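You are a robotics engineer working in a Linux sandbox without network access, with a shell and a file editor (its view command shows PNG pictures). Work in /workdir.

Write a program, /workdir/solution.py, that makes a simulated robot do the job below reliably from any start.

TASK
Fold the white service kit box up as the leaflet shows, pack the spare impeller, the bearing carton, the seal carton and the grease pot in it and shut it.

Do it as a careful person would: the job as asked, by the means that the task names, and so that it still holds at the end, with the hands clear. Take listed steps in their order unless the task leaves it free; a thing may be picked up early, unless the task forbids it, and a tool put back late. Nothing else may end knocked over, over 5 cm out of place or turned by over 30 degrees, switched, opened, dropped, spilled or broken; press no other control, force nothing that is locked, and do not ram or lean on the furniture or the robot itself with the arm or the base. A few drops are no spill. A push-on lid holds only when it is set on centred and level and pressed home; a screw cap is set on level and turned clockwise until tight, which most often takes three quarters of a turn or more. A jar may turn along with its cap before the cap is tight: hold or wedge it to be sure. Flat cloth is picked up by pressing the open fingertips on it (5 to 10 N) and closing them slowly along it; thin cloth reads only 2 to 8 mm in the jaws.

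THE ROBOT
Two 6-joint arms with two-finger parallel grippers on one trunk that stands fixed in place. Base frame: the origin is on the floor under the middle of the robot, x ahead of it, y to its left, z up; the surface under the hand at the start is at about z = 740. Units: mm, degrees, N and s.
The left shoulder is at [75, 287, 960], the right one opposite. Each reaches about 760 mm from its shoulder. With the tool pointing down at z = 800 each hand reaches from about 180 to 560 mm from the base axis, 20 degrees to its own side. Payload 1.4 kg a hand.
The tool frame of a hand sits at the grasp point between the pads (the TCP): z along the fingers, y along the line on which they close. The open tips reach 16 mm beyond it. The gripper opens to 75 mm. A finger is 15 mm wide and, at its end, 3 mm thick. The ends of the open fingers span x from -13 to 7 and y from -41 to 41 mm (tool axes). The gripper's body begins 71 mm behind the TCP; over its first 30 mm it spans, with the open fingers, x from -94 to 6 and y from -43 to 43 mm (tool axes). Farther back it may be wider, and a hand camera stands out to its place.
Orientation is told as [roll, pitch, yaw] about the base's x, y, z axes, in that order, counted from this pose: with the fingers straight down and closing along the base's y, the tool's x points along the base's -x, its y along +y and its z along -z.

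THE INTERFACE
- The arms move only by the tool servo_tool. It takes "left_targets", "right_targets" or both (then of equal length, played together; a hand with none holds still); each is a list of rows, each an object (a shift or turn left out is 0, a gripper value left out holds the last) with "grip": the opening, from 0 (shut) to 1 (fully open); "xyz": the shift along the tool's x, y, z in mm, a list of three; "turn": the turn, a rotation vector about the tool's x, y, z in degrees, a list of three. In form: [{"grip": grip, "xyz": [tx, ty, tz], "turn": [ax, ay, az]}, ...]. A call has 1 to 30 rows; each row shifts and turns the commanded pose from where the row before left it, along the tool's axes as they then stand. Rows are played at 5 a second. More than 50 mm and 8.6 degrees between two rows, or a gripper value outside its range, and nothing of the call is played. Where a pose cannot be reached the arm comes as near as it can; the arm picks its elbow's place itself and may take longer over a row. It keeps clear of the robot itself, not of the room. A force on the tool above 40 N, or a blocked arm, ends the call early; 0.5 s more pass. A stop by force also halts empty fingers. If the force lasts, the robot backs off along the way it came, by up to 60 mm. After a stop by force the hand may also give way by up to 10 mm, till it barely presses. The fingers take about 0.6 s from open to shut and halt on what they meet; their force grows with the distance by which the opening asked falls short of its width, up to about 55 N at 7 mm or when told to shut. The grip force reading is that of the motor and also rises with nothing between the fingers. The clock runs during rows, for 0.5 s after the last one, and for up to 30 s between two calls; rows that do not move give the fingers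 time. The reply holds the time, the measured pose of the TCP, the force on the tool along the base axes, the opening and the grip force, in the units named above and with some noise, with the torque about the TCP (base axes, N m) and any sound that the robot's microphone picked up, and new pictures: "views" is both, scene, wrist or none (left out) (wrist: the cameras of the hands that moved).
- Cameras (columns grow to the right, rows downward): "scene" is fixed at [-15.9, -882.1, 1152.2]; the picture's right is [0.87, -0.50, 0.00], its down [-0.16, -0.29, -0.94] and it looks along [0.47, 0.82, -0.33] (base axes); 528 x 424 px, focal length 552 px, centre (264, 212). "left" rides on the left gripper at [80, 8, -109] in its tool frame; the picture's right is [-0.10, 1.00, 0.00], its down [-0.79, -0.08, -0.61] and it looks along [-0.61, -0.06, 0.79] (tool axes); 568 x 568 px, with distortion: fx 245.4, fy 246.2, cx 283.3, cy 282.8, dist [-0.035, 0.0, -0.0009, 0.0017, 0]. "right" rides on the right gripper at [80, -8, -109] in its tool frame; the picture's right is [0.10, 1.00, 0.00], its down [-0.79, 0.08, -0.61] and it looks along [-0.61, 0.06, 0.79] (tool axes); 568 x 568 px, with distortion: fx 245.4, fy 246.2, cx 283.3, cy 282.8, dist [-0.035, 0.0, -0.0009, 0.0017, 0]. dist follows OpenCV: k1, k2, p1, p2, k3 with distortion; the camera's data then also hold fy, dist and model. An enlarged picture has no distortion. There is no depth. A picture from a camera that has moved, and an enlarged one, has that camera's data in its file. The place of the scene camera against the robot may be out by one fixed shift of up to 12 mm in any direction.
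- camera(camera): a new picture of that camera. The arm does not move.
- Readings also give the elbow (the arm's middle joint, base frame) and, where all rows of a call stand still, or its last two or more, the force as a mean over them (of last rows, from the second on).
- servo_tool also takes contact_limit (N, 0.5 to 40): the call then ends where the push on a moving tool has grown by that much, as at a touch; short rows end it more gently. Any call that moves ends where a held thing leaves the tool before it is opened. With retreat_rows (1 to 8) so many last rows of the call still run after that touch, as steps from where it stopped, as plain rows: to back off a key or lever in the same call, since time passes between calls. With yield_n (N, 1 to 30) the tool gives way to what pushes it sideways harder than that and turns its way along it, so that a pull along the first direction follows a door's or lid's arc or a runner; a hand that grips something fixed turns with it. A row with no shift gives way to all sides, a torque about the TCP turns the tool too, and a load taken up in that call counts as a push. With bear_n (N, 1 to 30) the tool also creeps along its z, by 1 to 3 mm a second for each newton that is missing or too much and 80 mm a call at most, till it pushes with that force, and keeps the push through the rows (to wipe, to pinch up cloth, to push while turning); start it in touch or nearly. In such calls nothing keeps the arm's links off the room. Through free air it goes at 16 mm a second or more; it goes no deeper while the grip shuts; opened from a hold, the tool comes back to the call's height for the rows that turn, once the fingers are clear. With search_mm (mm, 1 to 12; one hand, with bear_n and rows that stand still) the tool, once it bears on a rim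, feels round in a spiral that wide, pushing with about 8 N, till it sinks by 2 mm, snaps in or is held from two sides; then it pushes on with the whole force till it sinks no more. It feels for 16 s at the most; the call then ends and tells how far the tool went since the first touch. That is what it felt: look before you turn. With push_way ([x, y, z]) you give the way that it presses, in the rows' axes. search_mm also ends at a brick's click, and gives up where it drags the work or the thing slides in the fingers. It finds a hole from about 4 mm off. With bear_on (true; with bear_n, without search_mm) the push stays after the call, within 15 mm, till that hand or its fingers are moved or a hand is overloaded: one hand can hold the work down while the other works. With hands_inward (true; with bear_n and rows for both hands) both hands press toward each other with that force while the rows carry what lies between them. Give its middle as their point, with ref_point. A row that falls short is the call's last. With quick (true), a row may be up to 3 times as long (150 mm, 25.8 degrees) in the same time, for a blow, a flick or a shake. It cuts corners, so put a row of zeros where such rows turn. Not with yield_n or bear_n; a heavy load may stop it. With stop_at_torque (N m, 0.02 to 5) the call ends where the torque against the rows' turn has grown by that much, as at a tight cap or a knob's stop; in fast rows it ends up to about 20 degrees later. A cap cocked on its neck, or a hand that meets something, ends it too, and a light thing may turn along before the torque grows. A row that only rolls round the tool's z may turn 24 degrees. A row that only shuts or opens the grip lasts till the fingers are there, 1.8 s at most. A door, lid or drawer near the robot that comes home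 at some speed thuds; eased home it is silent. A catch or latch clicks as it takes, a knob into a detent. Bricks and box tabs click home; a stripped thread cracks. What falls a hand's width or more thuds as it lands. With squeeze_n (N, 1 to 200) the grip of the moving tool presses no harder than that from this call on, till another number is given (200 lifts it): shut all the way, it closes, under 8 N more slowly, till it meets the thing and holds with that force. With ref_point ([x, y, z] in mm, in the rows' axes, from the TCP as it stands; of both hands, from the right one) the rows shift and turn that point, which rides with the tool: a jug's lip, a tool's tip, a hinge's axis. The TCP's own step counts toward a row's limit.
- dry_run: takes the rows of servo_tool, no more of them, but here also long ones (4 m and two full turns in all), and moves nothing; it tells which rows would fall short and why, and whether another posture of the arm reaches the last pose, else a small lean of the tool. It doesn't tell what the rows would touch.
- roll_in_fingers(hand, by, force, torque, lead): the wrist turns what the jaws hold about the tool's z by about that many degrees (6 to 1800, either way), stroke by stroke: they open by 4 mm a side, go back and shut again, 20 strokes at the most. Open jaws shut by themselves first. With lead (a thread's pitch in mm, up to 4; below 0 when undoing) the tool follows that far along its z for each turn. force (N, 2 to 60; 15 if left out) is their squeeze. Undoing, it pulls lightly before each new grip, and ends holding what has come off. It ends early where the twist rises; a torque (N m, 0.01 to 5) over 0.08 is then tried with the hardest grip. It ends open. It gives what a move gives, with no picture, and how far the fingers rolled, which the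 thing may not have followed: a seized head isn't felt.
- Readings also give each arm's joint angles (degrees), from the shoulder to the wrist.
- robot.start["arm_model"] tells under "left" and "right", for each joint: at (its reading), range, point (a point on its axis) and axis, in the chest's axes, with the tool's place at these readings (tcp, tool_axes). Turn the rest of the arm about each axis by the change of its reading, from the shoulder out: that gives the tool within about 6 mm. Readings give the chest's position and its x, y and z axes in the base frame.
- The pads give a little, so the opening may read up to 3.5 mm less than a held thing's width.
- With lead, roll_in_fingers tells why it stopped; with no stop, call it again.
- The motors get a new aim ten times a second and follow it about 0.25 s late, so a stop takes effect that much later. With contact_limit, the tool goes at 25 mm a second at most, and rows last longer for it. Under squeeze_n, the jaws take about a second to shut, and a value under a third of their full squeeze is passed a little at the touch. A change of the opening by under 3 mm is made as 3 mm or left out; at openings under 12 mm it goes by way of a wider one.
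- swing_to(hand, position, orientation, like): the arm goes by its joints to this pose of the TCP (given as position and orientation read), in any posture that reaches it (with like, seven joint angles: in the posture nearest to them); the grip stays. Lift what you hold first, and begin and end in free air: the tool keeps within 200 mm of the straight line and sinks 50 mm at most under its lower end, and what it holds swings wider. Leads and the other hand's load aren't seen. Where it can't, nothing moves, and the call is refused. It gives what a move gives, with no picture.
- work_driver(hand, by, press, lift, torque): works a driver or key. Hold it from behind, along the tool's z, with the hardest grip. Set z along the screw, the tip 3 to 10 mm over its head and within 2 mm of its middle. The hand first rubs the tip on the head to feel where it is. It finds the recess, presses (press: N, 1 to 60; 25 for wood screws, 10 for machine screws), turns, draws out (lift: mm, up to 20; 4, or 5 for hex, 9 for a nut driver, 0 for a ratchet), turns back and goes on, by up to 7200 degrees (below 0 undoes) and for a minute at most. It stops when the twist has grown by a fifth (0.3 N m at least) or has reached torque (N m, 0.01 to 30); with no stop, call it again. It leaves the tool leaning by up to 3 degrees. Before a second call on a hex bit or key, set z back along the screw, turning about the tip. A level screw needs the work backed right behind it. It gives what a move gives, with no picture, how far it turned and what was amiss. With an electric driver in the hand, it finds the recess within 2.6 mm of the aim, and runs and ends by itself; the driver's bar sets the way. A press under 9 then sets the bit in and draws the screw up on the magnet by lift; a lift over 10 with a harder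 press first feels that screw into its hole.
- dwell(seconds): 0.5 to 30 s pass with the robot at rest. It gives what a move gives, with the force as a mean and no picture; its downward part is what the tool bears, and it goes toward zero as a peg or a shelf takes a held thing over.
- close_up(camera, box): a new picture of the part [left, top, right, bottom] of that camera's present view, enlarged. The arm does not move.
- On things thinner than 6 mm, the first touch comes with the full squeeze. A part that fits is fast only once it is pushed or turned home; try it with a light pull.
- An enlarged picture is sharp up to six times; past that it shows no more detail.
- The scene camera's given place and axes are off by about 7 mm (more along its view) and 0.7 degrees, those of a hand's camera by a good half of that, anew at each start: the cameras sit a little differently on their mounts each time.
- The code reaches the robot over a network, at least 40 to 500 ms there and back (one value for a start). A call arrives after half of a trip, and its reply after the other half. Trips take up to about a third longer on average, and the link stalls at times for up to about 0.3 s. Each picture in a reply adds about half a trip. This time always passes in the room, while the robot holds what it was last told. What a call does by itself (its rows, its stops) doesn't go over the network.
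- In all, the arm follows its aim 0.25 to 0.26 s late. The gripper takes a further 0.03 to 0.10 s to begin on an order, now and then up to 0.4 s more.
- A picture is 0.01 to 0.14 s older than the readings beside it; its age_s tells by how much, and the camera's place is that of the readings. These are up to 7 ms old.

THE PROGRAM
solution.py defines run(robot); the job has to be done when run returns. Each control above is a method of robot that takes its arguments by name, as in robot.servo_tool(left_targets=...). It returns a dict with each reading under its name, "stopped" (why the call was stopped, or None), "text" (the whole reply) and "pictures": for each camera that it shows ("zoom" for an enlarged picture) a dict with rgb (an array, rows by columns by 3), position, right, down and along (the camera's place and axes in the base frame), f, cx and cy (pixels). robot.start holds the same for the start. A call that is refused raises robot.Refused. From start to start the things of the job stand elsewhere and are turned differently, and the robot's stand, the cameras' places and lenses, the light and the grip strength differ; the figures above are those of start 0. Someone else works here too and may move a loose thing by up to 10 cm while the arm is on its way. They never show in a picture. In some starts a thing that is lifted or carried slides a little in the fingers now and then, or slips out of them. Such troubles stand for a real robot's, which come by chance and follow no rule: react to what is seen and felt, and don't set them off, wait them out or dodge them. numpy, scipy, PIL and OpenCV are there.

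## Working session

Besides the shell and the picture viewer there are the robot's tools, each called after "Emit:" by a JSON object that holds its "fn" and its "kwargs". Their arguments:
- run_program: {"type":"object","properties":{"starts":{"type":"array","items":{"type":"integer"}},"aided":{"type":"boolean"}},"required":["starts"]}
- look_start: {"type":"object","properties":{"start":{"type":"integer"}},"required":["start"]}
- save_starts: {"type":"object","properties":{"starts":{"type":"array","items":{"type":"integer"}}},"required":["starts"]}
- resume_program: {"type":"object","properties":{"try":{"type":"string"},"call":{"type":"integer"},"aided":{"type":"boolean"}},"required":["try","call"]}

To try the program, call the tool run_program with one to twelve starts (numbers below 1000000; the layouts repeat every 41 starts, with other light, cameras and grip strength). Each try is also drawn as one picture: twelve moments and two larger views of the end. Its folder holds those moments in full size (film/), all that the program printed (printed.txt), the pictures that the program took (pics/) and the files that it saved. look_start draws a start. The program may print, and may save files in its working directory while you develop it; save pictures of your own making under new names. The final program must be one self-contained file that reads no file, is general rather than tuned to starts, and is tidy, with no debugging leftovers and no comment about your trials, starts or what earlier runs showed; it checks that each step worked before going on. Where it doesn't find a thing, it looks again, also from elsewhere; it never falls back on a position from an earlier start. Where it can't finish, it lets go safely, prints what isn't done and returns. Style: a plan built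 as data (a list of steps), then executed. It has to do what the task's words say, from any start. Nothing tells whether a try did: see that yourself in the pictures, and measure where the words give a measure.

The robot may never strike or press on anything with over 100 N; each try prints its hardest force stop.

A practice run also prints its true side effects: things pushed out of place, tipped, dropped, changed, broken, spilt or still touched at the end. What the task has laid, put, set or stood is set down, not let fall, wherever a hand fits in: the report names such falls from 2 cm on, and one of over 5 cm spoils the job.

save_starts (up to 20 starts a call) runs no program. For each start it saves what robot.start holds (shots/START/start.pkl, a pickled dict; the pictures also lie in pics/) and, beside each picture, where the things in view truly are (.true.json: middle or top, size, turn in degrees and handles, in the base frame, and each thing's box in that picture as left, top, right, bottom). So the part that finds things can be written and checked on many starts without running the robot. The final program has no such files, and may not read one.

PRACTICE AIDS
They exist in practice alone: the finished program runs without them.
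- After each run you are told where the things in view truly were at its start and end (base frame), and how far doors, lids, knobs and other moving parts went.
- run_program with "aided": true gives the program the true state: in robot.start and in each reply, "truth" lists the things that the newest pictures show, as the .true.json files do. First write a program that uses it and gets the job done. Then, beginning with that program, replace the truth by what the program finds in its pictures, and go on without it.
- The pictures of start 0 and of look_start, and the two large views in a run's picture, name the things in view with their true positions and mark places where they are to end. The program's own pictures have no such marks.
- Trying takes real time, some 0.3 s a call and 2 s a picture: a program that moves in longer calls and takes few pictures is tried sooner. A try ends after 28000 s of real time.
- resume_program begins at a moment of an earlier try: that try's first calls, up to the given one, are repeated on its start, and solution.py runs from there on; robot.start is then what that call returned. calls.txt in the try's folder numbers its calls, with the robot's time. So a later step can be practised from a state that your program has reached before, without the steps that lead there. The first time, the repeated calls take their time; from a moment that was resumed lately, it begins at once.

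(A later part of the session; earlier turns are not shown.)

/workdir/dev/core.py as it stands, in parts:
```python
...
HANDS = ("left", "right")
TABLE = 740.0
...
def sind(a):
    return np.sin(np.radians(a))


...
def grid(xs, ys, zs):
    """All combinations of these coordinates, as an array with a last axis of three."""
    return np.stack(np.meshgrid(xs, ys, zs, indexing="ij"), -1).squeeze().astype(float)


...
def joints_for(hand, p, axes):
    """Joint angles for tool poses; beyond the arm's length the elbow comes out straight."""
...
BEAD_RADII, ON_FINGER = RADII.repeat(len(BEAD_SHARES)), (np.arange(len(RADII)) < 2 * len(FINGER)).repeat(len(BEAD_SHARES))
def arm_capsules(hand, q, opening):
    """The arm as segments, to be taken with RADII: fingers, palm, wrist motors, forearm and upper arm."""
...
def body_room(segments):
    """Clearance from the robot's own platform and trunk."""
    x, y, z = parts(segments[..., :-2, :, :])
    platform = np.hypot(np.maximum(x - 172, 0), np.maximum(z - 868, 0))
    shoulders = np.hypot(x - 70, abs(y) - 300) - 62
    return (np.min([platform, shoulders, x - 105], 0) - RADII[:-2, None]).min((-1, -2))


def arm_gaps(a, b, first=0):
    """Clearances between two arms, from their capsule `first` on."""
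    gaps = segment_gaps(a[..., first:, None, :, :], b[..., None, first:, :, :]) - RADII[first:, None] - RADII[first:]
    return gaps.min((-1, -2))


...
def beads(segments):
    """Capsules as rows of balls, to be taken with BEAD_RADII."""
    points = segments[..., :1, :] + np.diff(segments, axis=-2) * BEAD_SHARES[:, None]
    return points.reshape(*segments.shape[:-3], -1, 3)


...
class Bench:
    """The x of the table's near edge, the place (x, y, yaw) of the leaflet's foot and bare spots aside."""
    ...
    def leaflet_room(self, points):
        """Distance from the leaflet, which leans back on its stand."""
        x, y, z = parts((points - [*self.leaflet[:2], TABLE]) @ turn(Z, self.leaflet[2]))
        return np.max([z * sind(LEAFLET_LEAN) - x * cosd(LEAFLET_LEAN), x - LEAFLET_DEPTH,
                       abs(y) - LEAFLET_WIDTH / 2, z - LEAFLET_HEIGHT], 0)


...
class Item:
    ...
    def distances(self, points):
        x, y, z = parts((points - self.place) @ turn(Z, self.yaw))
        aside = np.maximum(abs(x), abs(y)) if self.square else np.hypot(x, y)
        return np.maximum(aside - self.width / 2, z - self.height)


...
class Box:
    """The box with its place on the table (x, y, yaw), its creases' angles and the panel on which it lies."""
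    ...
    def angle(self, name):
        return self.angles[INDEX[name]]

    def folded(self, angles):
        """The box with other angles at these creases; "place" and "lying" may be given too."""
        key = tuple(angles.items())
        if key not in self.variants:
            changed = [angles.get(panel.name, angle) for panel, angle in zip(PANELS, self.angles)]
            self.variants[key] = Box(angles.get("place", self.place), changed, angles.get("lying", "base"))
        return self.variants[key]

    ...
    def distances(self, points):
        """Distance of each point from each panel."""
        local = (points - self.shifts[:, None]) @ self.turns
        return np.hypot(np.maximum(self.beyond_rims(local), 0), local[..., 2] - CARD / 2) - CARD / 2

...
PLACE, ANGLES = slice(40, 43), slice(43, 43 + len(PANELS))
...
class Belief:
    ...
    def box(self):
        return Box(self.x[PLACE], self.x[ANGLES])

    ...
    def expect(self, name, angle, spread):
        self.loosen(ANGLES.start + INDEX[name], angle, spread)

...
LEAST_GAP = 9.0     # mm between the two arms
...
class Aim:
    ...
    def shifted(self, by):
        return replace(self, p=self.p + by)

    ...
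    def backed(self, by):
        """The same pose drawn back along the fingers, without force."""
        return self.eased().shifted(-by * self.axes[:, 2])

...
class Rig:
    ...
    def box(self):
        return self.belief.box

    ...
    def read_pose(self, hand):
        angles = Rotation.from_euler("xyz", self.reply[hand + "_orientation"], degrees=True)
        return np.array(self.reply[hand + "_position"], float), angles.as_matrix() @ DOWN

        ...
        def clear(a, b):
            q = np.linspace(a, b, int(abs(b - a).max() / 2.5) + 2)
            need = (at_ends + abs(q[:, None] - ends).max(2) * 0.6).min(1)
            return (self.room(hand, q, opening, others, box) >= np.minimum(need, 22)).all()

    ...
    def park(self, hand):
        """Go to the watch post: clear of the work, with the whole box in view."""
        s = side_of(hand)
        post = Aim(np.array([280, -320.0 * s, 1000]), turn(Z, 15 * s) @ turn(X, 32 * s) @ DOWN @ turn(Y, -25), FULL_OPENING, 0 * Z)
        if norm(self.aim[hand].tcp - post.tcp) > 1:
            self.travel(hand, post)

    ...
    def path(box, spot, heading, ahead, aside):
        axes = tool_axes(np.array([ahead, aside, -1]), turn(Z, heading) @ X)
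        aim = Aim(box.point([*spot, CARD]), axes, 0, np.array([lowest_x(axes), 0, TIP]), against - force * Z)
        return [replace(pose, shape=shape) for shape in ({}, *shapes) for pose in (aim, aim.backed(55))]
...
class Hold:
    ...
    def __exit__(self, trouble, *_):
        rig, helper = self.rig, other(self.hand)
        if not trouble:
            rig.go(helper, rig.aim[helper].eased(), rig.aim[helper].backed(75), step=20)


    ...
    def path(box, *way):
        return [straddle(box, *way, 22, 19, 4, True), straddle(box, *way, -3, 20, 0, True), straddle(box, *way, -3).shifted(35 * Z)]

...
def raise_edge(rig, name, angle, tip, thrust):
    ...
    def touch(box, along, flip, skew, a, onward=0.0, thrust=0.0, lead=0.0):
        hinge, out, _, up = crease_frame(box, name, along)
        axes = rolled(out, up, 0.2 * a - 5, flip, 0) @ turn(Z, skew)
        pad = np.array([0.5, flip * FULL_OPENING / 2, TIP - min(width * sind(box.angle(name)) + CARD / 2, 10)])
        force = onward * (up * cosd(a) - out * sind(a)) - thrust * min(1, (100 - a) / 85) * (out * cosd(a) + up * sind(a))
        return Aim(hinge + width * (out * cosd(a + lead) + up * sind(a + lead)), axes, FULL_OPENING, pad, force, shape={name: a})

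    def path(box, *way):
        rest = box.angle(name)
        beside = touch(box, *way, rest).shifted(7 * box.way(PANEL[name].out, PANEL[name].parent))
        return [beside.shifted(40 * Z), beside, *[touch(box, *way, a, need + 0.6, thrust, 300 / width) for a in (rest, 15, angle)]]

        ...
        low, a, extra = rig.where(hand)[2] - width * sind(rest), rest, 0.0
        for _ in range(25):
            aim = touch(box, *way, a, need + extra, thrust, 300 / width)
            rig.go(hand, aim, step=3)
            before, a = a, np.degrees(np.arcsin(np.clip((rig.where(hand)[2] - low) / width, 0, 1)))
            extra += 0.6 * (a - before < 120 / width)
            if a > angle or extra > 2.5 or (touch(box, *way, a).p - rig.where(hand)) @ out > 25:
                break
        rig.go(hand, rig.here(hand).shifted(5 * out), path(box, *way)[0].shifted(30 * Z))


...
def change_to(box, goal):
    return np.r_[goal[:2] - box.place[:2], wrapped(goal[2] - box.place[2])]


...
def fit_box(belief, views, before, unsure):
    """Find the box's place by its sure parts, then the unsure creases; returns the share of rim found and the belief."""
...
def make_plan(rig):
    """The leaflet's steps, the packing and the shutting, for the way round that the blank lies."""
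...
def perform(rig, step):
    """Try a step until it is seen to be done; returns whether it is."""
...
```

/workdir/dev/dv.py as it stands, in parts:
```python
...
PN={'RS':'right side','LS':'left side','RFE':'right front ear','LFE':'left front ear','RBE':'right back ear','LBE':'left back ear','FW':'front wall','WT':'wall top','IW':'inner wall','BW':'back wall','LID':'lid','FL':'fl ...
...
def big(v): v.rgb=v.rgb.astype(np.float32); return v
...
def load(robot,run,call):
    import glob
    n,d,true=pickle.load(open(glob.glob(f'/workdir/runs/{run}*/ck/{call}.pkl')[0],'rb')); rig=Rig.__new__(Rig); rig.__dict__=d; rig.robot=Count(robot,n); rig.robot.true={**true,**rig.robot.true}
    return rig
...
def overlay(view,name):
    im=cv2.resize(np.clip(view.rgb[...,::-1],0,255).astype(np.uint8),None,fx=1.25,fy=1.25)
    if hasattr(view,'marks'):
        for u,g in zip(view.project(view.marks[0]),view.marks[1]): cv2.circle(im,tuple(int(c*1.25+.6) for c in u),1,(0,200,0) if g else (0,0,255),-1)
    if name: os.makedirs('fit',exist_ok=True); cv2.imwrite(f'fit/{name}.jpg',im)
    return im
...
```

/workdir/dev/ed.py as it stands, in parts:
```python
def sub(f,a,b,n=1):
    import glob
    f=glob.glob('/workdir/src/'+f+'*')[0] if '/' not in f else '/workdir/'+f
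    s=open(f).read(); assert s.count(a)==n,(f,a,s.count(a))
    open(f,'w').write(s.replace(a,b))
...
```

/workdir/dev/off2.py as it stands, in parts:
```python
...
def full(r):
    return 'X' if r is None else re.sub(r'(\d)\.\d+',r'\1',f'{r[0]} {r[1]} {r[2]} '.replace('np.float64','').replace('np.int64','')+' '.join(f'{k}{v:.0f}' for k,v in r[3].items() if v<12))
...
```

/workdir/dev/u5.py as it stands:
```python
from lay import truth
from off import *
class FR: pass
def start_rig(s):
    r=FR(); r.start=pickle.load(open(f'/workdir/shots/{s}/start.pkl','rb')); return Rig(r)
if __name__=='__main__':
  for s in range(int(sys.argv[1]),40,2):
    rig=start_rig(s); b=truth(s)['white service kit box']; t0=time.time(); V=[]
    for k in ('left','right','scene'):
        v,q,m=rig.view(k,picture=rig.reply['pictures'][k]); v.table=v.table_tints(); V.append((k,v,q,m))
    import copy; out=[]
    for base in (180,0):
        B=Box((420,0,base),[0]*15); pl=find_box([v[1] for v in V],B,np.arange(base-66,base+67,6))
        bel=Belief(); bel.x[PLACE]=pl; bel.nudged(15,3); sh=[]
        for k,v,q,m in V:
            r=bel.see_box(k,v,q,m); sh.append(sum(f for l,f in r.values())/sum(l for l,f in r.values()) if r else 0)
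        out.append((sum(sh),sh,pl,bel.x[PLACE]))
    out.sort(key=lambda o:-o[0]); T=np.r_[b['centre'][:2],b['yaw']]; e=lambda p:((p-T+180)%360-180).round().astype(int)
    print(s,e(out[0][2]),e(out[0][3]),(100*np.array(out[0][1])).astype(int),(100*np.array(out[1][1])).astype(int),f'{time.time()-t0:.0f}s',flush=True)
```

```bash
cd /workdir; cat dev/off2.py dev/ed.py dev/sm dev/lg dev/ls solution.py; dev/sm 077 | head -60
```

```text
"""offline feasibility scans"""
import sys; sys.path.insert(0,'/workdir/dev')
from core import *
import core,pickle,time
np.set_printoptions(precision=1,suppress=True,linewidth=170)
class Done(Exception): pass
class FakeRobot:
    start=pickle.load(open('/workdir/shots/0/start.pkl','rb'))
def least(s,hand,aims): return {k:float(v.min()) for k,v in s.margins(hand,aims,s.box).items()}
class OffRig(Rig):
    def choose(s,path,ways):
        b=s.rank(path,ways); raise Done((b[0].score,b[0].hand,b[0].way,least(s,b[0].hand,b[0].aims)) if b else None)
    def choose_pair(s,path,ways,helping,helps,m):
        try: h,w,hp=Rig.choose_pair(s,path,ways,helping,helps,m)
        except Trouble: raise Done(None)
        a=path(s.box,*w); b=helping(s.box,*hp); gap=arm_room(s.sweep(h,a),s.sweep(other(h),b))-LEAST_GAP
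        d={**least(s,h,a),**{'H'+k:v for k,v in least(s,other(h),b).items()},'gap':gap/2,'twist':float(m(stacked(a),stacked(b[:1]))[0])}
        raise Done((soft_min(d.values()),h,(w,hp),d))
def mk(edge=187,leaf=(720,0,0),place=(400,0,180),cls=OffRig):
    rig=mk.base.get(cls) or mk.base.setdefault(cls,cls(FakeRobot)); rig=copy(rig); rig.belief=Belief(); rig.items=deepcopy(KIT)
    rig.bench=Bench(edge,np.array(leaf,float)); rig.belief.x[PLACE]=place; return rig
mk.base={}
def walk(rig):
    for st in make_plan(rig):
        yield st
        for k,v in st.likely.items(): rig.belief.expect(k,v,1)
def pr(rig,st,place):
    r=copy(rig); r.belief=deepcopy(rig.belief); r.belief.x[PLACE]=place
    try: st.action(r,*st.arguments)
    except Done as d: return d.args[0]
def br(r):
    if r is None: return 'X'.ljust(8)
    k=min(r[3],key=r[3].get); return f'{r[1][0]}{r[3][k]:.0f}{k[:4]}'.ljust(8)
def full(r):
    return 'X' if r is None else re.sub(r'(\d)\.\d+',r'\1',f'{r[0]} {r[1]} {r[2]} '.replace('np.float64','').replace('np.int64','')+' '.join(f'{k}{v:.0f}' for k,v in r[3].items() if v<12))
class Dg(OffRig):
    def one(s,path,ways,hands):
        out=[]
        for hand in hands:
            best=None
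            for w in ways:
                m=s.margins(hand,path(s.box,*w),s.box); sc=soft_min(v.min() for v in m.values())
                if best is None or sc>best[0]: best=(round(sc),hand[0],w,{k:(round(v.min()),int(v.argmin())) for k,v in m.items() if v.min()<10})
            out.append(best)
        return out
    def choose(s,path,ways): raise Done(s.one(path,list(ways),HANDS))
    def choose_pair(s,path,ways,helping,helps,m): raise Done(s.one(path,list(ways),HANDS)+['H']+s.one(helping,list(helps)[::3],HANDS))
def dg(place,angles,f,*a,**k):
    rig=mk(place=place,cls=Dg,**k)
    for n,v in angles.items(): rig.belief.expect(n,v,1)
    try: f(rig,*a)
    except Done as d: print(place,str(d.args[0]).replace('np.float64',''))
def pb(place,angles,f,*a,**k):
    rig=mk(place=place,**k)
    for n,v in angles.items(): rig.belief.expect(n,v,1)
    try: f(rig,*a)
    except Done as d: return d.args[0]
if __name__=='__main__':
    rig=mk(edge=int(sys.argv[2]) if len(sys.argv)>2 else 187); which=eval(sys.argv[1])
    for i,st in enumerate(walk(rig)):
        if st.stance is None or i not in which: continue
        t0=time.time(); print(i,st.name[:24].ljust(24),*[br(pr(rig,st,np.add(st.stance,(dx,0,0)))) for dx in (-40,-20,0,20,40,75)],st.stance[0],f'{(time.time()-t0)/6:.1f}s',flush=True)
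def sub(f,a,b,n=1):
    import glob
    f=glob.glob('/workdir/src/'+f+'*')[0] if '/' not in f else '/workdir/'+f
    s=open(f).read(); assert s.count(a)==n,(f,a,s.count(a))
    open(f,'w').write(s.replace(a,b))
def swap(f,name,new):
    """replace a whole def (top level or method) by new text"""
    import glob,re
    f=glob.glob('/workdir/src/'+f+'*')[0]; s=open(f).read()
    m=re.search(r'^( *)def '+name+r'\(.*?(?=\n+\1(?:def |class |@|# |[A-Z_]+ ?[=,])|\n+(?:def |class |@|# -|[A-Z_]+ ?[=,])|\n*\Z)',s,re.S|re.M); assert m,name
    open(f,'w').write(s[:m.start()]+new.strip('\n')+s[m.end():])
#!/bin/bash
# usage: sm run-prefix : summary lines of logs
for d in /workdir/runs/$1*; do echo "== $(basename $d)"; grep -E "^(SEEN|SAYS|ITEM|SURVEY|FAILED|CRASH|END|ODD|SOUND|STEP|[A-Za-z]*Error)" $d/log.txt | sed -E 's/^STEP [0-9]+ /#/; s/^SEEN //; s/ the / /g' | cut -c1-${2:-150} | awk '/^#/{printf "%s: ", substr($0,2,22); next}{print}'; done
#!/bin/bash
# usage: lg [run prefix] ; prints log without travel lines
d=$(ls -d /workdir/runs/${1:-0}* | tail -1); grep -v " travel " $d/log.txt
#!/bin/bash
/workdir/dev/lg $1 | grep -v -E " (drag|land|__exit__) " | sed -E 's/^([0-9]+) [a-z_<>]+ /\1 /; s/ r-?[0-9]+,-?[0-9]+,-?[0-9]+//' | cut -c1-130
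import sys; sys.path.insert(0,'/workdir/dev')
from dv import *
def run(robot):
    CHEAT[0]=True
    carry_on(begin(robot))
== 077_start0
SURVEY 31 t72 184 624,-120,-14 d-2,1,-1 imp-11,-7 bea-8,-6 sea-12,6 gre-2,6
lift far side: ITEM 36 impe l off10 @634,180,740 d-5,1 y-19 tilt0
ITEM 38 impe l off2 @634,182,740 d-5,3 y-19 tilt0
ITEM 48 impe l off7 @358,468,740 d0,2 y42 tilt0
ITEM 51 bear l off12 @424,271,740 d0,1 y-0 tilt0
ITEM 53 bear l off0 @424,271,740 d0,1 y-0 tilt0
ITEM 63 bear l off5 @432,394,740 d1,0 y0 tilt0
ITEM 65 grea r off4 @301,-364,740 d-1,2 y-25 tilt0
ITEM 75 grea r off1 @364,-448,740 d-2,3 y-26 tilt0
82 t183 s0.00 @369,40,-178 d-4,4,-1
CRASH Traceback (most recent call last):
TypeError: unhashable type: 'numpy.ndarray'
== 077_start10
SURVEY 33 t75 244 732,140,14 d8,-1,-1 imp6,-9 bea-3,-15 sea6,8 gre3,3
lift far side: ITEM 38 bear l off40 @616,359,740 d9,-0 y1 tilt0
ITEM 40 bear l off2 @616,360,740 d9,1 y-0 tilt0
ITEM 50 bear l off9 @384,471,740 d11,4 y0 tilt0
ITEM 52 seal r off12 @419,-271,740 d9,1 y-0 tilt0
ITEM 54 seal r off1 @418,-271,740 d8,1 y-0 tilt0
ITEM 65 seal r off6 @360,-453,740 d9,-3 y0 tilt0
ITEM 67 grea r off8 @491,-372,740 d10,-1 y26 tilt0
ITEM 78 grea r off7 @459,-417,740 d8,-1 y25 tilt0
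85 t199 s0.00 @446,67,-173 d0,-6,-3
CRASH Traceback (most recent call last):
TypeError: unhashable type: 'numpy.ndarray'
== 077_start19
SURVEY 32 t67 332 736,-120,-2 d0,-8,-1 imp2,-9 bea-11,-18 sea-15,-4 gre-15,-2
lift far side: ITEM 37 bear l off34 @684,296,740 d1,-10 y-1 tilt0
ITEM 39 bear l off3 @685,293,740 d2,-13 y-1 tilt0
ITEM 49 bear l off7 @412,433,740 d9,-7 y-1 tilt0
ITEM 51 grea r off11 @600,-324,740 d-7,-10 y-1 tilt0
ITEM 53 grea r off3 @597,-322,740 d-10,-8 y-1 tilt0
ITEM 63 grea r off7 @382,-476,740 d-11,-7 y30 tilt0
71 t154 s0.00 @378,40,-178 d-18,-9,-6
CRASH Traceback (most recent call last):
TypeError: unhashable type: 'numpy.ndarray'
== 077_start2
SURVEY 31 t76 176 660,110,-10 d-9,-1,0 imp-10,-4 bea-17,-7 sea-10,11 gre-16,8
lift far side: ITEM 36 impe l off4 @268,384,740 d-10,-0 y2 tilt0
ITEM 46 impe l off6 @383,438,740 d-10,-1 y2 tilt0
53 t135 s0.00 @380,-38,-2 d-12,0,-1
CRASH Traceback (most recent call last):
TypeError: unhashable type: 'numpy.ndarray'
== 077_start32
SURVEY 33 t84 136 532,-150,16 d-16,1,1 imp-25,-1 bea-23,-7 sea-13,10 gre-15,4
lift far side: ODD 50 None ['left hand out of reach, approached as far as arm can: row 10 (row 10: arm would meet other arm; short by 19.0 mm and 0.0 degrees)']
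SAYS 50 lift far side: a move fell short
ODD 55 None ['left hand out of reach, approached as far as arm can: row 2 (row 2: arm would meet other arm; short by 5.0 mm and 0.0 degrees)']
58 t149 s0.00 RS=11 @359,-86,10 d-16,1,0
CRASH Traceback (most recent call last):
TypeError: unhashable type: 'numpy.ndarray'
```

```bash
cd /workdir; cat dev/lay.py dev/u6.py dev/build.py; dev/lg 077_start32 | tail -32 | cut -c1-170; python3 -c "
import pickle,sys
sys.path.insert(0,'dev')
from core import *
b=pickle.load(open('dev/bench0.pkl','rb')); print(type(b),list(b.items())[:2] if isinstance(b,dict) else b[:2])" | cut -c1-600
```

```text
import sys; sys.path.insert(0,'/workdir/dev')
from lib import *
import json,glob
def truth(s):
    T={}
    for f in glob.glob(f'/workdir/shots/{s}/pics/*.true.json'):
        d=json.load(open(f))
        for t in (d if isinstance(d,list) else d['things']): T[t['name']]=t
    return T
def ortho(pics,x0=0,x1=900,y0=-650,y1=650,px=3,z=740):
    xs=np.arange(x1,x0,-px); ys=np.arange(y1,y0,-px); P=np.stack([*np.meshgrid(xs,ys,indexing='ij'),np.full((len(xs),len(ys)),z)],-1).astype(float)
    out=np.zeros((len(xs),len(ys),3),np.uint8)
    for pic in pics:
        u=proj(pic,P).astype(np.float32); d=P-pic['position']; ok=(d@pic['along']>np.linalg.norm(d,axis=-1)*.5)&(u.min(-1)>0)&(u[...,0]<pic['rgb'].shape[1]-1)&(u[...,1]<pic['rgb'].shape[0]-1)
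        im=cv2.remap(np.asarray(pic['rgb'],np.uint8),u[...,0],u[...,1],cv2.INTER_LINEAR); ok&=(im.max(-1)>75)|(out.max(-1)==0); out[ok]=im[ok]
    return out
if __name__=='__main__':
    for s in range(40):
        T=truth(s); b=T.get('white service kit box')
        if not b: print(s,'no box'); continue
        R=rot(Z,b['yaw']); c=np.array(b['centre']); o=''
        for n,t in sorted(T.items()):
            if not n.startswith('white') and 'centre' in t: o+=f" {n[:4]}{(R.T@(np.array(t['centre'])-c))[:2].round().astype(int).tolist()}"
        print(s,c[:2],b['yaw']%360,'robot',(R.T@-c)[:2].round(),o.replace(', ',','))
    ims=[]
    for s in (0,2,5,7,9,11):
        st=pickle.load(open(f'/workdir/shots/{s}/start.pkl','rb')); im=ortho([st['pictures'][k] for k in ('scene','left','right')]).copy()
        for x in range(100,900,100): cv2.line(im,(0,(900-x)//3),(8,(900-x)//3),(255,255,0))
        cv2.putText(im,str(s),(12,20),0,.6,(255,255,0)); ims.append(im[...,::-1])
    cv2.imwrite('/workdir/view/a.png',np.vstack([np.hstack(ims[:3]),np.hstack(ims[3:])]))
from u5 import *
def surveyed(s):
    f=f'/tmp/sv{s}.pkl'
    import os
    if os.path.exists(f): return pickle.load(open(f,'rb'))
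    rig=start_rig(s); b=truth(s)['white service kit box']; V=[]
    bel=rig.belief; bel.x[PLACE]=*b['centre'][:2],b['yaw']; bel.cov[PLACE,PLACE]=np.diag([4,4,.5])
    for k in ('left','right','scene'):
        v,q,m=rig.view(k,picture=rig.reply['pictures'][k]); v.table=v.table_tints(); v.source=k,q,m; V.append(v); bel.see_box(k,v,q,m)
    for v in V: v.eye,v.axes=bel.camera(*v.source,bel.x)
    pickle.dump((bel,V),open(f,'wb')); return bel,V
if __name__=='__main__':
  ims=[]; G=grid(np.arange(950,130,-4),np.arange(680,-680,-4),TABLE)
  for s in map(int,sys.argv[1:]):
    bel,V=surveyed(s); n=sum(v.at(v.mask('table'),G).astype(int) for v in V); im=np.zeros((*n.shape,3),np.uint8); im[...,0]=np.minimum(n*60+80*(n>0),255)
    for c,col in (('black',(255,255,255)),('green',(0,255,0)),('orange',(0,160,255)),('red',(0,0,255))):
        m=sum(v.at(v.mask(c),G+15*Z).astype(int) for v in V); im[(m>(c=='black'))&(n<2)]=col
    for x in range(200,950,100): cv2.line(im,(0,(950-x)//4),(6,(950-x)//4),(255,255,0))
    for y in range(-600,700,100): cv2.line(im,((680-y)//4,198),((680-y)//4,205),(255,255,0))
    cv2.putText(im,str(s),(12,20),0,.6,(255,255,0)); ims.append(im)
  cv2.imwrite('/workdir/view/a.png',np.vstack([np.hstack(ims[i:i+4]) for i in range(0,len(ims),4)]))
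import glob,sys
def source(): return ''.join(open(f).read() for f in sorted(glob.glob('/workdir/src/p*.py')))
if __name__=='__main__':
    open('/workdir/dev/core.py','w').write(source())
49 raise_edg r@157,5,72 e2,5,1 r1,-1,1 F4,0,0 w75/0 RS=11
ODD 50 None ['left hand out of reach, approached as far as the arm can: row 10 (row 10: the arm would meet the other arm; short by 19.0 mm and 0.0 degrees)']
50 __exit__ l@-58,29,56 e0,0,0 r0,0,0 F0,0,2 w0/34
SAYS 50 lift the far side: a move fell short
51 let_go l@-60,29,55 e-1,0,-1 r0,0,-0 F0,0,-1 w0/34 r@153,5,72 e0,1,0 r0,0,0 F1,0,-0 w75/0
52 let_go r@153,6,72 e0,1,0 r0,0,0 F3,2,-0 w75/0
53 let_go r@156,7,131 e-2,3,-1 r0,0,1 F2,0,1 w75/0
54 let_go l@-60,29,53 e0,0,-2 r0,0,-0 F1,0,-1 w14/0
ODD 55 None ['left hand out of reach, approached as far as the arm can: row 2 (row 2: the arm would meet the other arm; short by 5.0 mm and 0.0 degrees)']
55 let_go l@-64,30,66 e0,0,0 r0,0,0 F0,-1,1 w14/0
SEEN 58 t149 s0.00 RS=11 @359,-86,10 d-16,1,0
CRASH Traceback (most recent call last):
  File "/workdir/dev/dv.py", line 123, in carry_on
    if first<=k<=last and not core.perform(rig,st): log('FAILED',k,st.name); return False
                              ~~~~~~~~~~~~^^^^^^^^
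  File "/workdir/dev/dv.py", line 101, in pf
    def pf(rig,step): log('STEP',rig.robot.n,step.name); return _pf(rig,step)
                                                                ~~~^^^^^^^^^^
  File "/workdir/dev/core.py", line 2163, in perform
    inspect(rig, step.likely)
    ~~~~~~~^^^^^^^^^^^^^^^^^^
  File "/workdir/dev/dv.py", line 88, in ins
    try: _in(rig,likely)
         ~~~^^^^^^^^^^^^
  File "/workdir/dev/core.py", line 1834, in inspect
    corners = np.r_[belief.box.corners(), before.folded({"place": belief.box.place}).corners()]
                                          ~~~~~~~~~~~~~^^^^^^^^^^^^^^^^^^^^^^^^^^^^^
  File "/workdir/dev/core.py", line 363, in folded
    if key not in self.variants:
       ^^^^^^^^^^^^^^^^^^^^^^^^
TypeError: unhashable type: 'numpy.ndarray'

<class 'dict'> [(0, Bench(edge=np.float64(188.0), leaflet=array([ 624., -110.,  -12.]), spots=None)), (2, Bench(edge=np.float64(184.0), leaflet=array([660., 110., -12.]), spots=None))]
```

```bash
cd /workdir; grep -E "pair|^3[4-9] |^4[0-9] " runs/077_start32/log.txt | cut -c1-170; ls runs/077_start32
```

```text
  pair ('right', ((0.0), 1, 0), (((-33.4), (29.9)), 90, 0.4, 0))
34 travel r@155,1,40 e0,1,-2 r0,0,0 F3,1,-0 w75/0
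37 travel l@-54,30,54 e0,-4,0 r-1,0,0 F0,-2,-1 w0/34
38 land l@-36,27,15 e-3,-3,2 r0,0,-1 F1,-2,-1 w0/34
39 land l@-38,28,1 e-5,-2,-2 r0,1,-1 F2,1,-8 w0/34
40 land l@-40,26,1 e-2,-2,-0 r0,1,0 F3,-1,-23 w0/34
42 raise_edg r@154,1,8 e-1,1,-1 r-1,0,-0 F0,1,-1 w75/0
43 raise_edg r@151,0,-2 e-3,0,-3 r-1,0,-0 F1,0,-6 w75/0
44 raise_edg r@148,-1,-1 e1,-1,-3 r0,0,-0 F-5,0,-0 w75/0
45 raise_edg r@151,1,-1 e3,1,-2 r0,-1,-0 F-11,0,0 w75/0
46 raise_edg r@149,0,9 e2,0,3 r0,-1,-0 F-9,1,3 w75/1 RS=11
47 raise_edg r@147,0,18 e2,0,2 r0,0,-0 F-11,-1,3 w75/0 RS=21
48 raise_edg r@142,1,28 e0,1,3 r1,0,-0 F-10,0,-1 w75/0 RS=33
49 raise_edg r@157,5,72 e2,5,1 r1,-1,1 F4,0,0 w75/0 RS=11
calls.txt
ck
film
film.png
fit
log.txt
pics
printed.txt
solution.py
```

```bash
cd /workdir; cat > /tmp/e.py <<'EOF'
import sys; sys.path.insert(0,'/workdir/dev')
from ed import *
sub('p5','before.folded({"place": belief.box.place})','Box(belief.box.place, before.angles)')
sub('p4','rig.aim[helper].backed(75), step=20)','rig.aim[helper].backed(55), step=20)')
sub('p4','path(box, *way)[0].shifted(30 * Z))','path(box, *way)[0])')
sub('p4','return [beside.shifted(40 * Z), beside, *[touch(box, *way, a, need + 0.6','return [beside.shifted((18 + width * sind(angle)) * Z), beside, *[touch(box, *way, a, need + 0.6')
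EOF
python3 /tmp/e.py; python3 dev/build.py
cat > dev/fake.py <<'EOF'
"""offline dry run of the whole plan: ideal arms, no pictures. usage: fake.py STARTS [first last]"""
import sys; sys.path.insert(0,'/workdir/dev')
from core import *
import core,pickle,time,traceback,json,glob
np.set_printoptions(precision=0,suppress=True,linewidth=170)
f0=lambda v:','.join(f'{c:.0f}' for c in v)
def truth(s):
    T={}
    for f in glob.glob(f'/workdir/shots/{s}/pics/*.true.json'):
        d=json.load(open(f))
        for t in (d if isinstance(d,list) else d['things']): T[t['name']]=t
    return T
BENCH={**pickle.load(open('/workdir/dev/bench0.pkl','rb')),**pickle.load(open('/workdir/dev/bench1.pkl','rb'))}
class FR:
    def __init__(s,n): s.start=pickle.load(open(f'/workdir/shots/{n}/start.pkl','rb')); s.start['pictures']={}
    def dwell(s,seconds): s.t+=seconds; return s.start
    t=0
OUT=[]
def who():
    f=sys._getframe(2)
    while f.f_code.co_name in ('go','move','track','land','play','travel','approach','park'): f=f.f_back
    return f.f_code.co_name+str(f.f_lineno)
class FRig(Rig):
    def link_angles(s,hand):
        if hand in s.aim: a=s.aim[hand]; return s.belief.link_angles(hand,a.tcp,a.axes)
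        return joints_for(hand,*s.read_pose(hand))
    def opening(s,hand): return s.aim[hand].opening if hand in s.aim else 75
    def look(s,hand): s.robot.t+=1
    def play(s,poses,rows_per_call,persist=0,**o):
        n=len(next(iter(poses.values()))); s.robot.t+=.2*n+1
        C={h:arm_capsules(h,np.array([joints_for(h,p,a) for p,a,g in poses[h]] if h in poses else [joints_for(h,*s.command[h])]*n),np.array([g for p,a,g in poses[h]]) if h in poses else np.full(n,s.opening(h))) for h in HANDS}
        w=who(); g=arm_gaps(C['left'],C['right']).min()
        if g<LEAST_GAP-2: OUT.append(f'{w}:gap{g:.0f}')
        for h in poses:
            b=body_room(C[h]).min(); l=(s.bench.leaflet_room(beads(C[h]))-BEAD_RADII).min()
            if b<-2: OUT.append(f'{w}:body{b:.0f}')
            if l<-5: OUT.append(f'{w}:leaf{l:.0f}')
            s.command[h]=poses[h][-1][:2]
def inspect(rig,likely):
    for k,v in likely.items(): rig.belief.expect(k,v,1)
    look_round(rig)
def look_round(rig):
    for hand in sorted(HANDS,key=lambda hand:-rig.aim[hand].p[2]): rig.park(hand)
    rig.robot.t+=2; return []
core.inspect=inspect; core.look_round=look_round; core.spot_items=lambda rig,views:0; core.sight_item=lambda rig,hand,item:0
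core.print=lambda *a: OUT.append('SAYS '+' '.join(map(str,a)).split(': ')[-1][:50])
for name in ('carry','drag','set_aside'):
    def wrap(f,name=name):
        def g(rig,*a):
            r=f(rig,*a); OUT.append(name[:5]+(':'+f0(rig.box.place) if name!='set_aside' else ':'+a[0].name[:3])); return r
        return g
    setattr(core,name,wrap(getattr(core,name)))
def mk(n):
    T=truth(n); rig=FRig(FR(n)); b=T['white service kit box']; rig.belief.x[PLACE]=*b['centre'][:2],b['yaw']
    B=BENCH[n]; rig.bench=Bench(B.edge,B.leaflet); P=grid(np.arange(B.edge+44,900,24),np.arange(-590,591,24),TABLE).reshape(-1,3)
    for it in rig.items:
        t=[t for k,t in T.items() if k.endswith(it.name) and not k.startswith('goal')][0]; it.place=np.r_[t['centre'][:2],TABLE]; it.yaw=t['yaw']; P=P[it.distances(P)>42]
    rig.bench.spots=P[rig.bench.leaflet_room(P)>42]; return rig
if __name__=='__main__':
    for n in eval(sys.argv[1]):
        t0=time.time(); rig=mk(n); line=f'== {n} e{rig.bench.edge:.0f} L{f0(rig.bench.leaflet)} @{f0(rig.box.place)}'
        try:
            for k,st in enumerate(make_plan(rig)):
                if len(sys.argv)>2 and k>int(sys.argv[2]): break
                OUT.clear(); st.tries=min(st.tries,2 if st.stance is None else 1); ok=core.perform(rig,st)
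                if OUT: line+=f' |{k} '+' '.join(dict.fromkeys(OUT))
                if not ok: line+=' FAILED'; break
        except Exception: line+=traceback.format_exc()[-700:]
        print(line,f'sim{rig.robot.t:.0f} cpu{time.time()-t0:.0f}',flush=True)
EOF
export OMP_NUM_THREADS=1 OPENBLAS_NUM_THREADS=1; (timeout 500 python3 dev/fake.py '[0,2]' > /tmp/f0.txt 2>&1 & timeout 500 python3 dev/fake.py '[10,32]' > /tmp/f1.txt 2>&1; wait); cat /tmp/f0.txt /tmp/f1.txt
```

```text
== 0 e188 L624,-110,-12 @428,18,-175 |0 set_a:bea set_a:gre drag:366,40,-181 |2 carry:420,35,-180 |4 carry:385,25,-180 |12 carry:415,30,-220 |14 carry:382,20,-176 |15 set_a:imp sim1267 cpu28
== 2 e184 L660,110,-12 @347,-36,-4 |0 set_a:imp drag:375,-38,0 |2 set_a:gre carry:420,-35,0 |4 carry:385,-25,0 |12 carry:415,-30,40 |14 carry:382,-20,-4 sim1245 cpu27
== 10 e240 L720,150,16 @537,98,-170 |0 set_a:bea set_a:sea set_a:gre drag:446,65,-175 drag:365,35,-180 |2 carry:420,35,-180 |4 carry:385,25,-180 |12 carry:415,30,-220 |14 carry:382,20,-176 sim1295 cpu33
== 32 e156 L544,-160,16 @359,-86,10 |0 set_a:imp drag:334,-33,7 |1 drag:323,-38,-1 |2 set_a:bea carry:384,0,-7 |3 carry:384,-35,14 |4 carry:385,-25,7 |12 carry:391,-100,26 |14 carry:382,-20,3 sim1294 cpu29
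```

```bash
cd /workdir; export OMP_NUM_THREADS=1 OPENBLAS_NUM_THREADS=1; (nohup python3 dev/fake.py '[n for n in range(1,40,2)]' > /tmp/f1.txt 2>&1 &) ; cat > dev/vb.py <<'EOF'
"""offline fit_box on saved observations: vb.py GLOB"""
from dv import *
import glob
for f in sorted(glob.glob('/workdir/runs/'+sys.argv[1]+'*/obs/[0-9]*.pkl')):
    if len(sys.argv)>2 and not any(c in f for c in sys.argv[2:]): continue
    belief,views,before,unsure,T=pickle.load(open(f,'rb')); views=[big(v) for v in views]; before=Box(before.place,before.angles); t0=time.time()
    share,b=fit_box(belief,views,before,unsure); B=b.box; o=[]
    for k,v in sorted(T.items()):
        if k=='box': o.append('d'+f0(change_to(Box((v[0],v[1],v[3]),B.angles),B.place)))
        elif PN[k] in unsure or abs(B.angle(PN[k])-v)>4: o.append(f'{k}={v:.0f}/{B.angle(PN[k]):.0f}')
    print(f.split('/')[3][4:],f[-8:-4],f's{share:.2f}',*o,f'{time.time()-t0:.1f}s',flush=True)
    cv2.imwrite('/workdir/view/a.png',np.hstack([overlay(v,None) for v in views]))
EOF
cd dev; python3 vb.py 075 | head -12
```

```text
start0 0082 s0.89 d-1,2,0 0.1s
start0 0105 s0.89 LS=10/9 d-2,1,0 0.4s
start0 0118 s0.90 LS=10/9 d-2,2,0 0.4s
start0 0131 s0.90 LS=10/9 d-2,2,0 0.4s
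start0 0157 s0.90 LS=16/15 d-2,2,0 0.4s
start0 0179 s0.88 LS=82/83 d-2,2,0 0.4s
start0 0201 s0.89 LS=82/83 d-3,2,-0 0.4s
start0 0223 s0.88 LS=82/83 d-2,2,-0 0.4s
start0 0245 s0.88 LS=82/83 d-2,2,-0 0.4s
start10 0088 s0.87 d8,4,-0 0.1s
start10 0100 s0.89 d9,4,-0 0.1s
start10 0112 s0.90 d8,4,-0 0.1sTraceback (most recent call last):
  File "/workdir/dev/vb.py", line 11, in <module>
    print(f.split('/')[3][4:],f[-8:-4],f's{share:.2f}',*o,f'{time.time()-t0:.1f}s',flush=True)
    ~~~~~^^^^^^^^^^^^^^^^^^^^^^^^^^^^^^^^^^^^^^^^^^^^^^^^^^^^^^^^^^^^^^^^^^^^^^^^^^^^^^^^^^^^^
BrokenPipeError: [Errno 32] Broken pipe
Exception ignored on flushing sys.stdout:
BrokenPipeError: [Errno 32] Broken pipe
```

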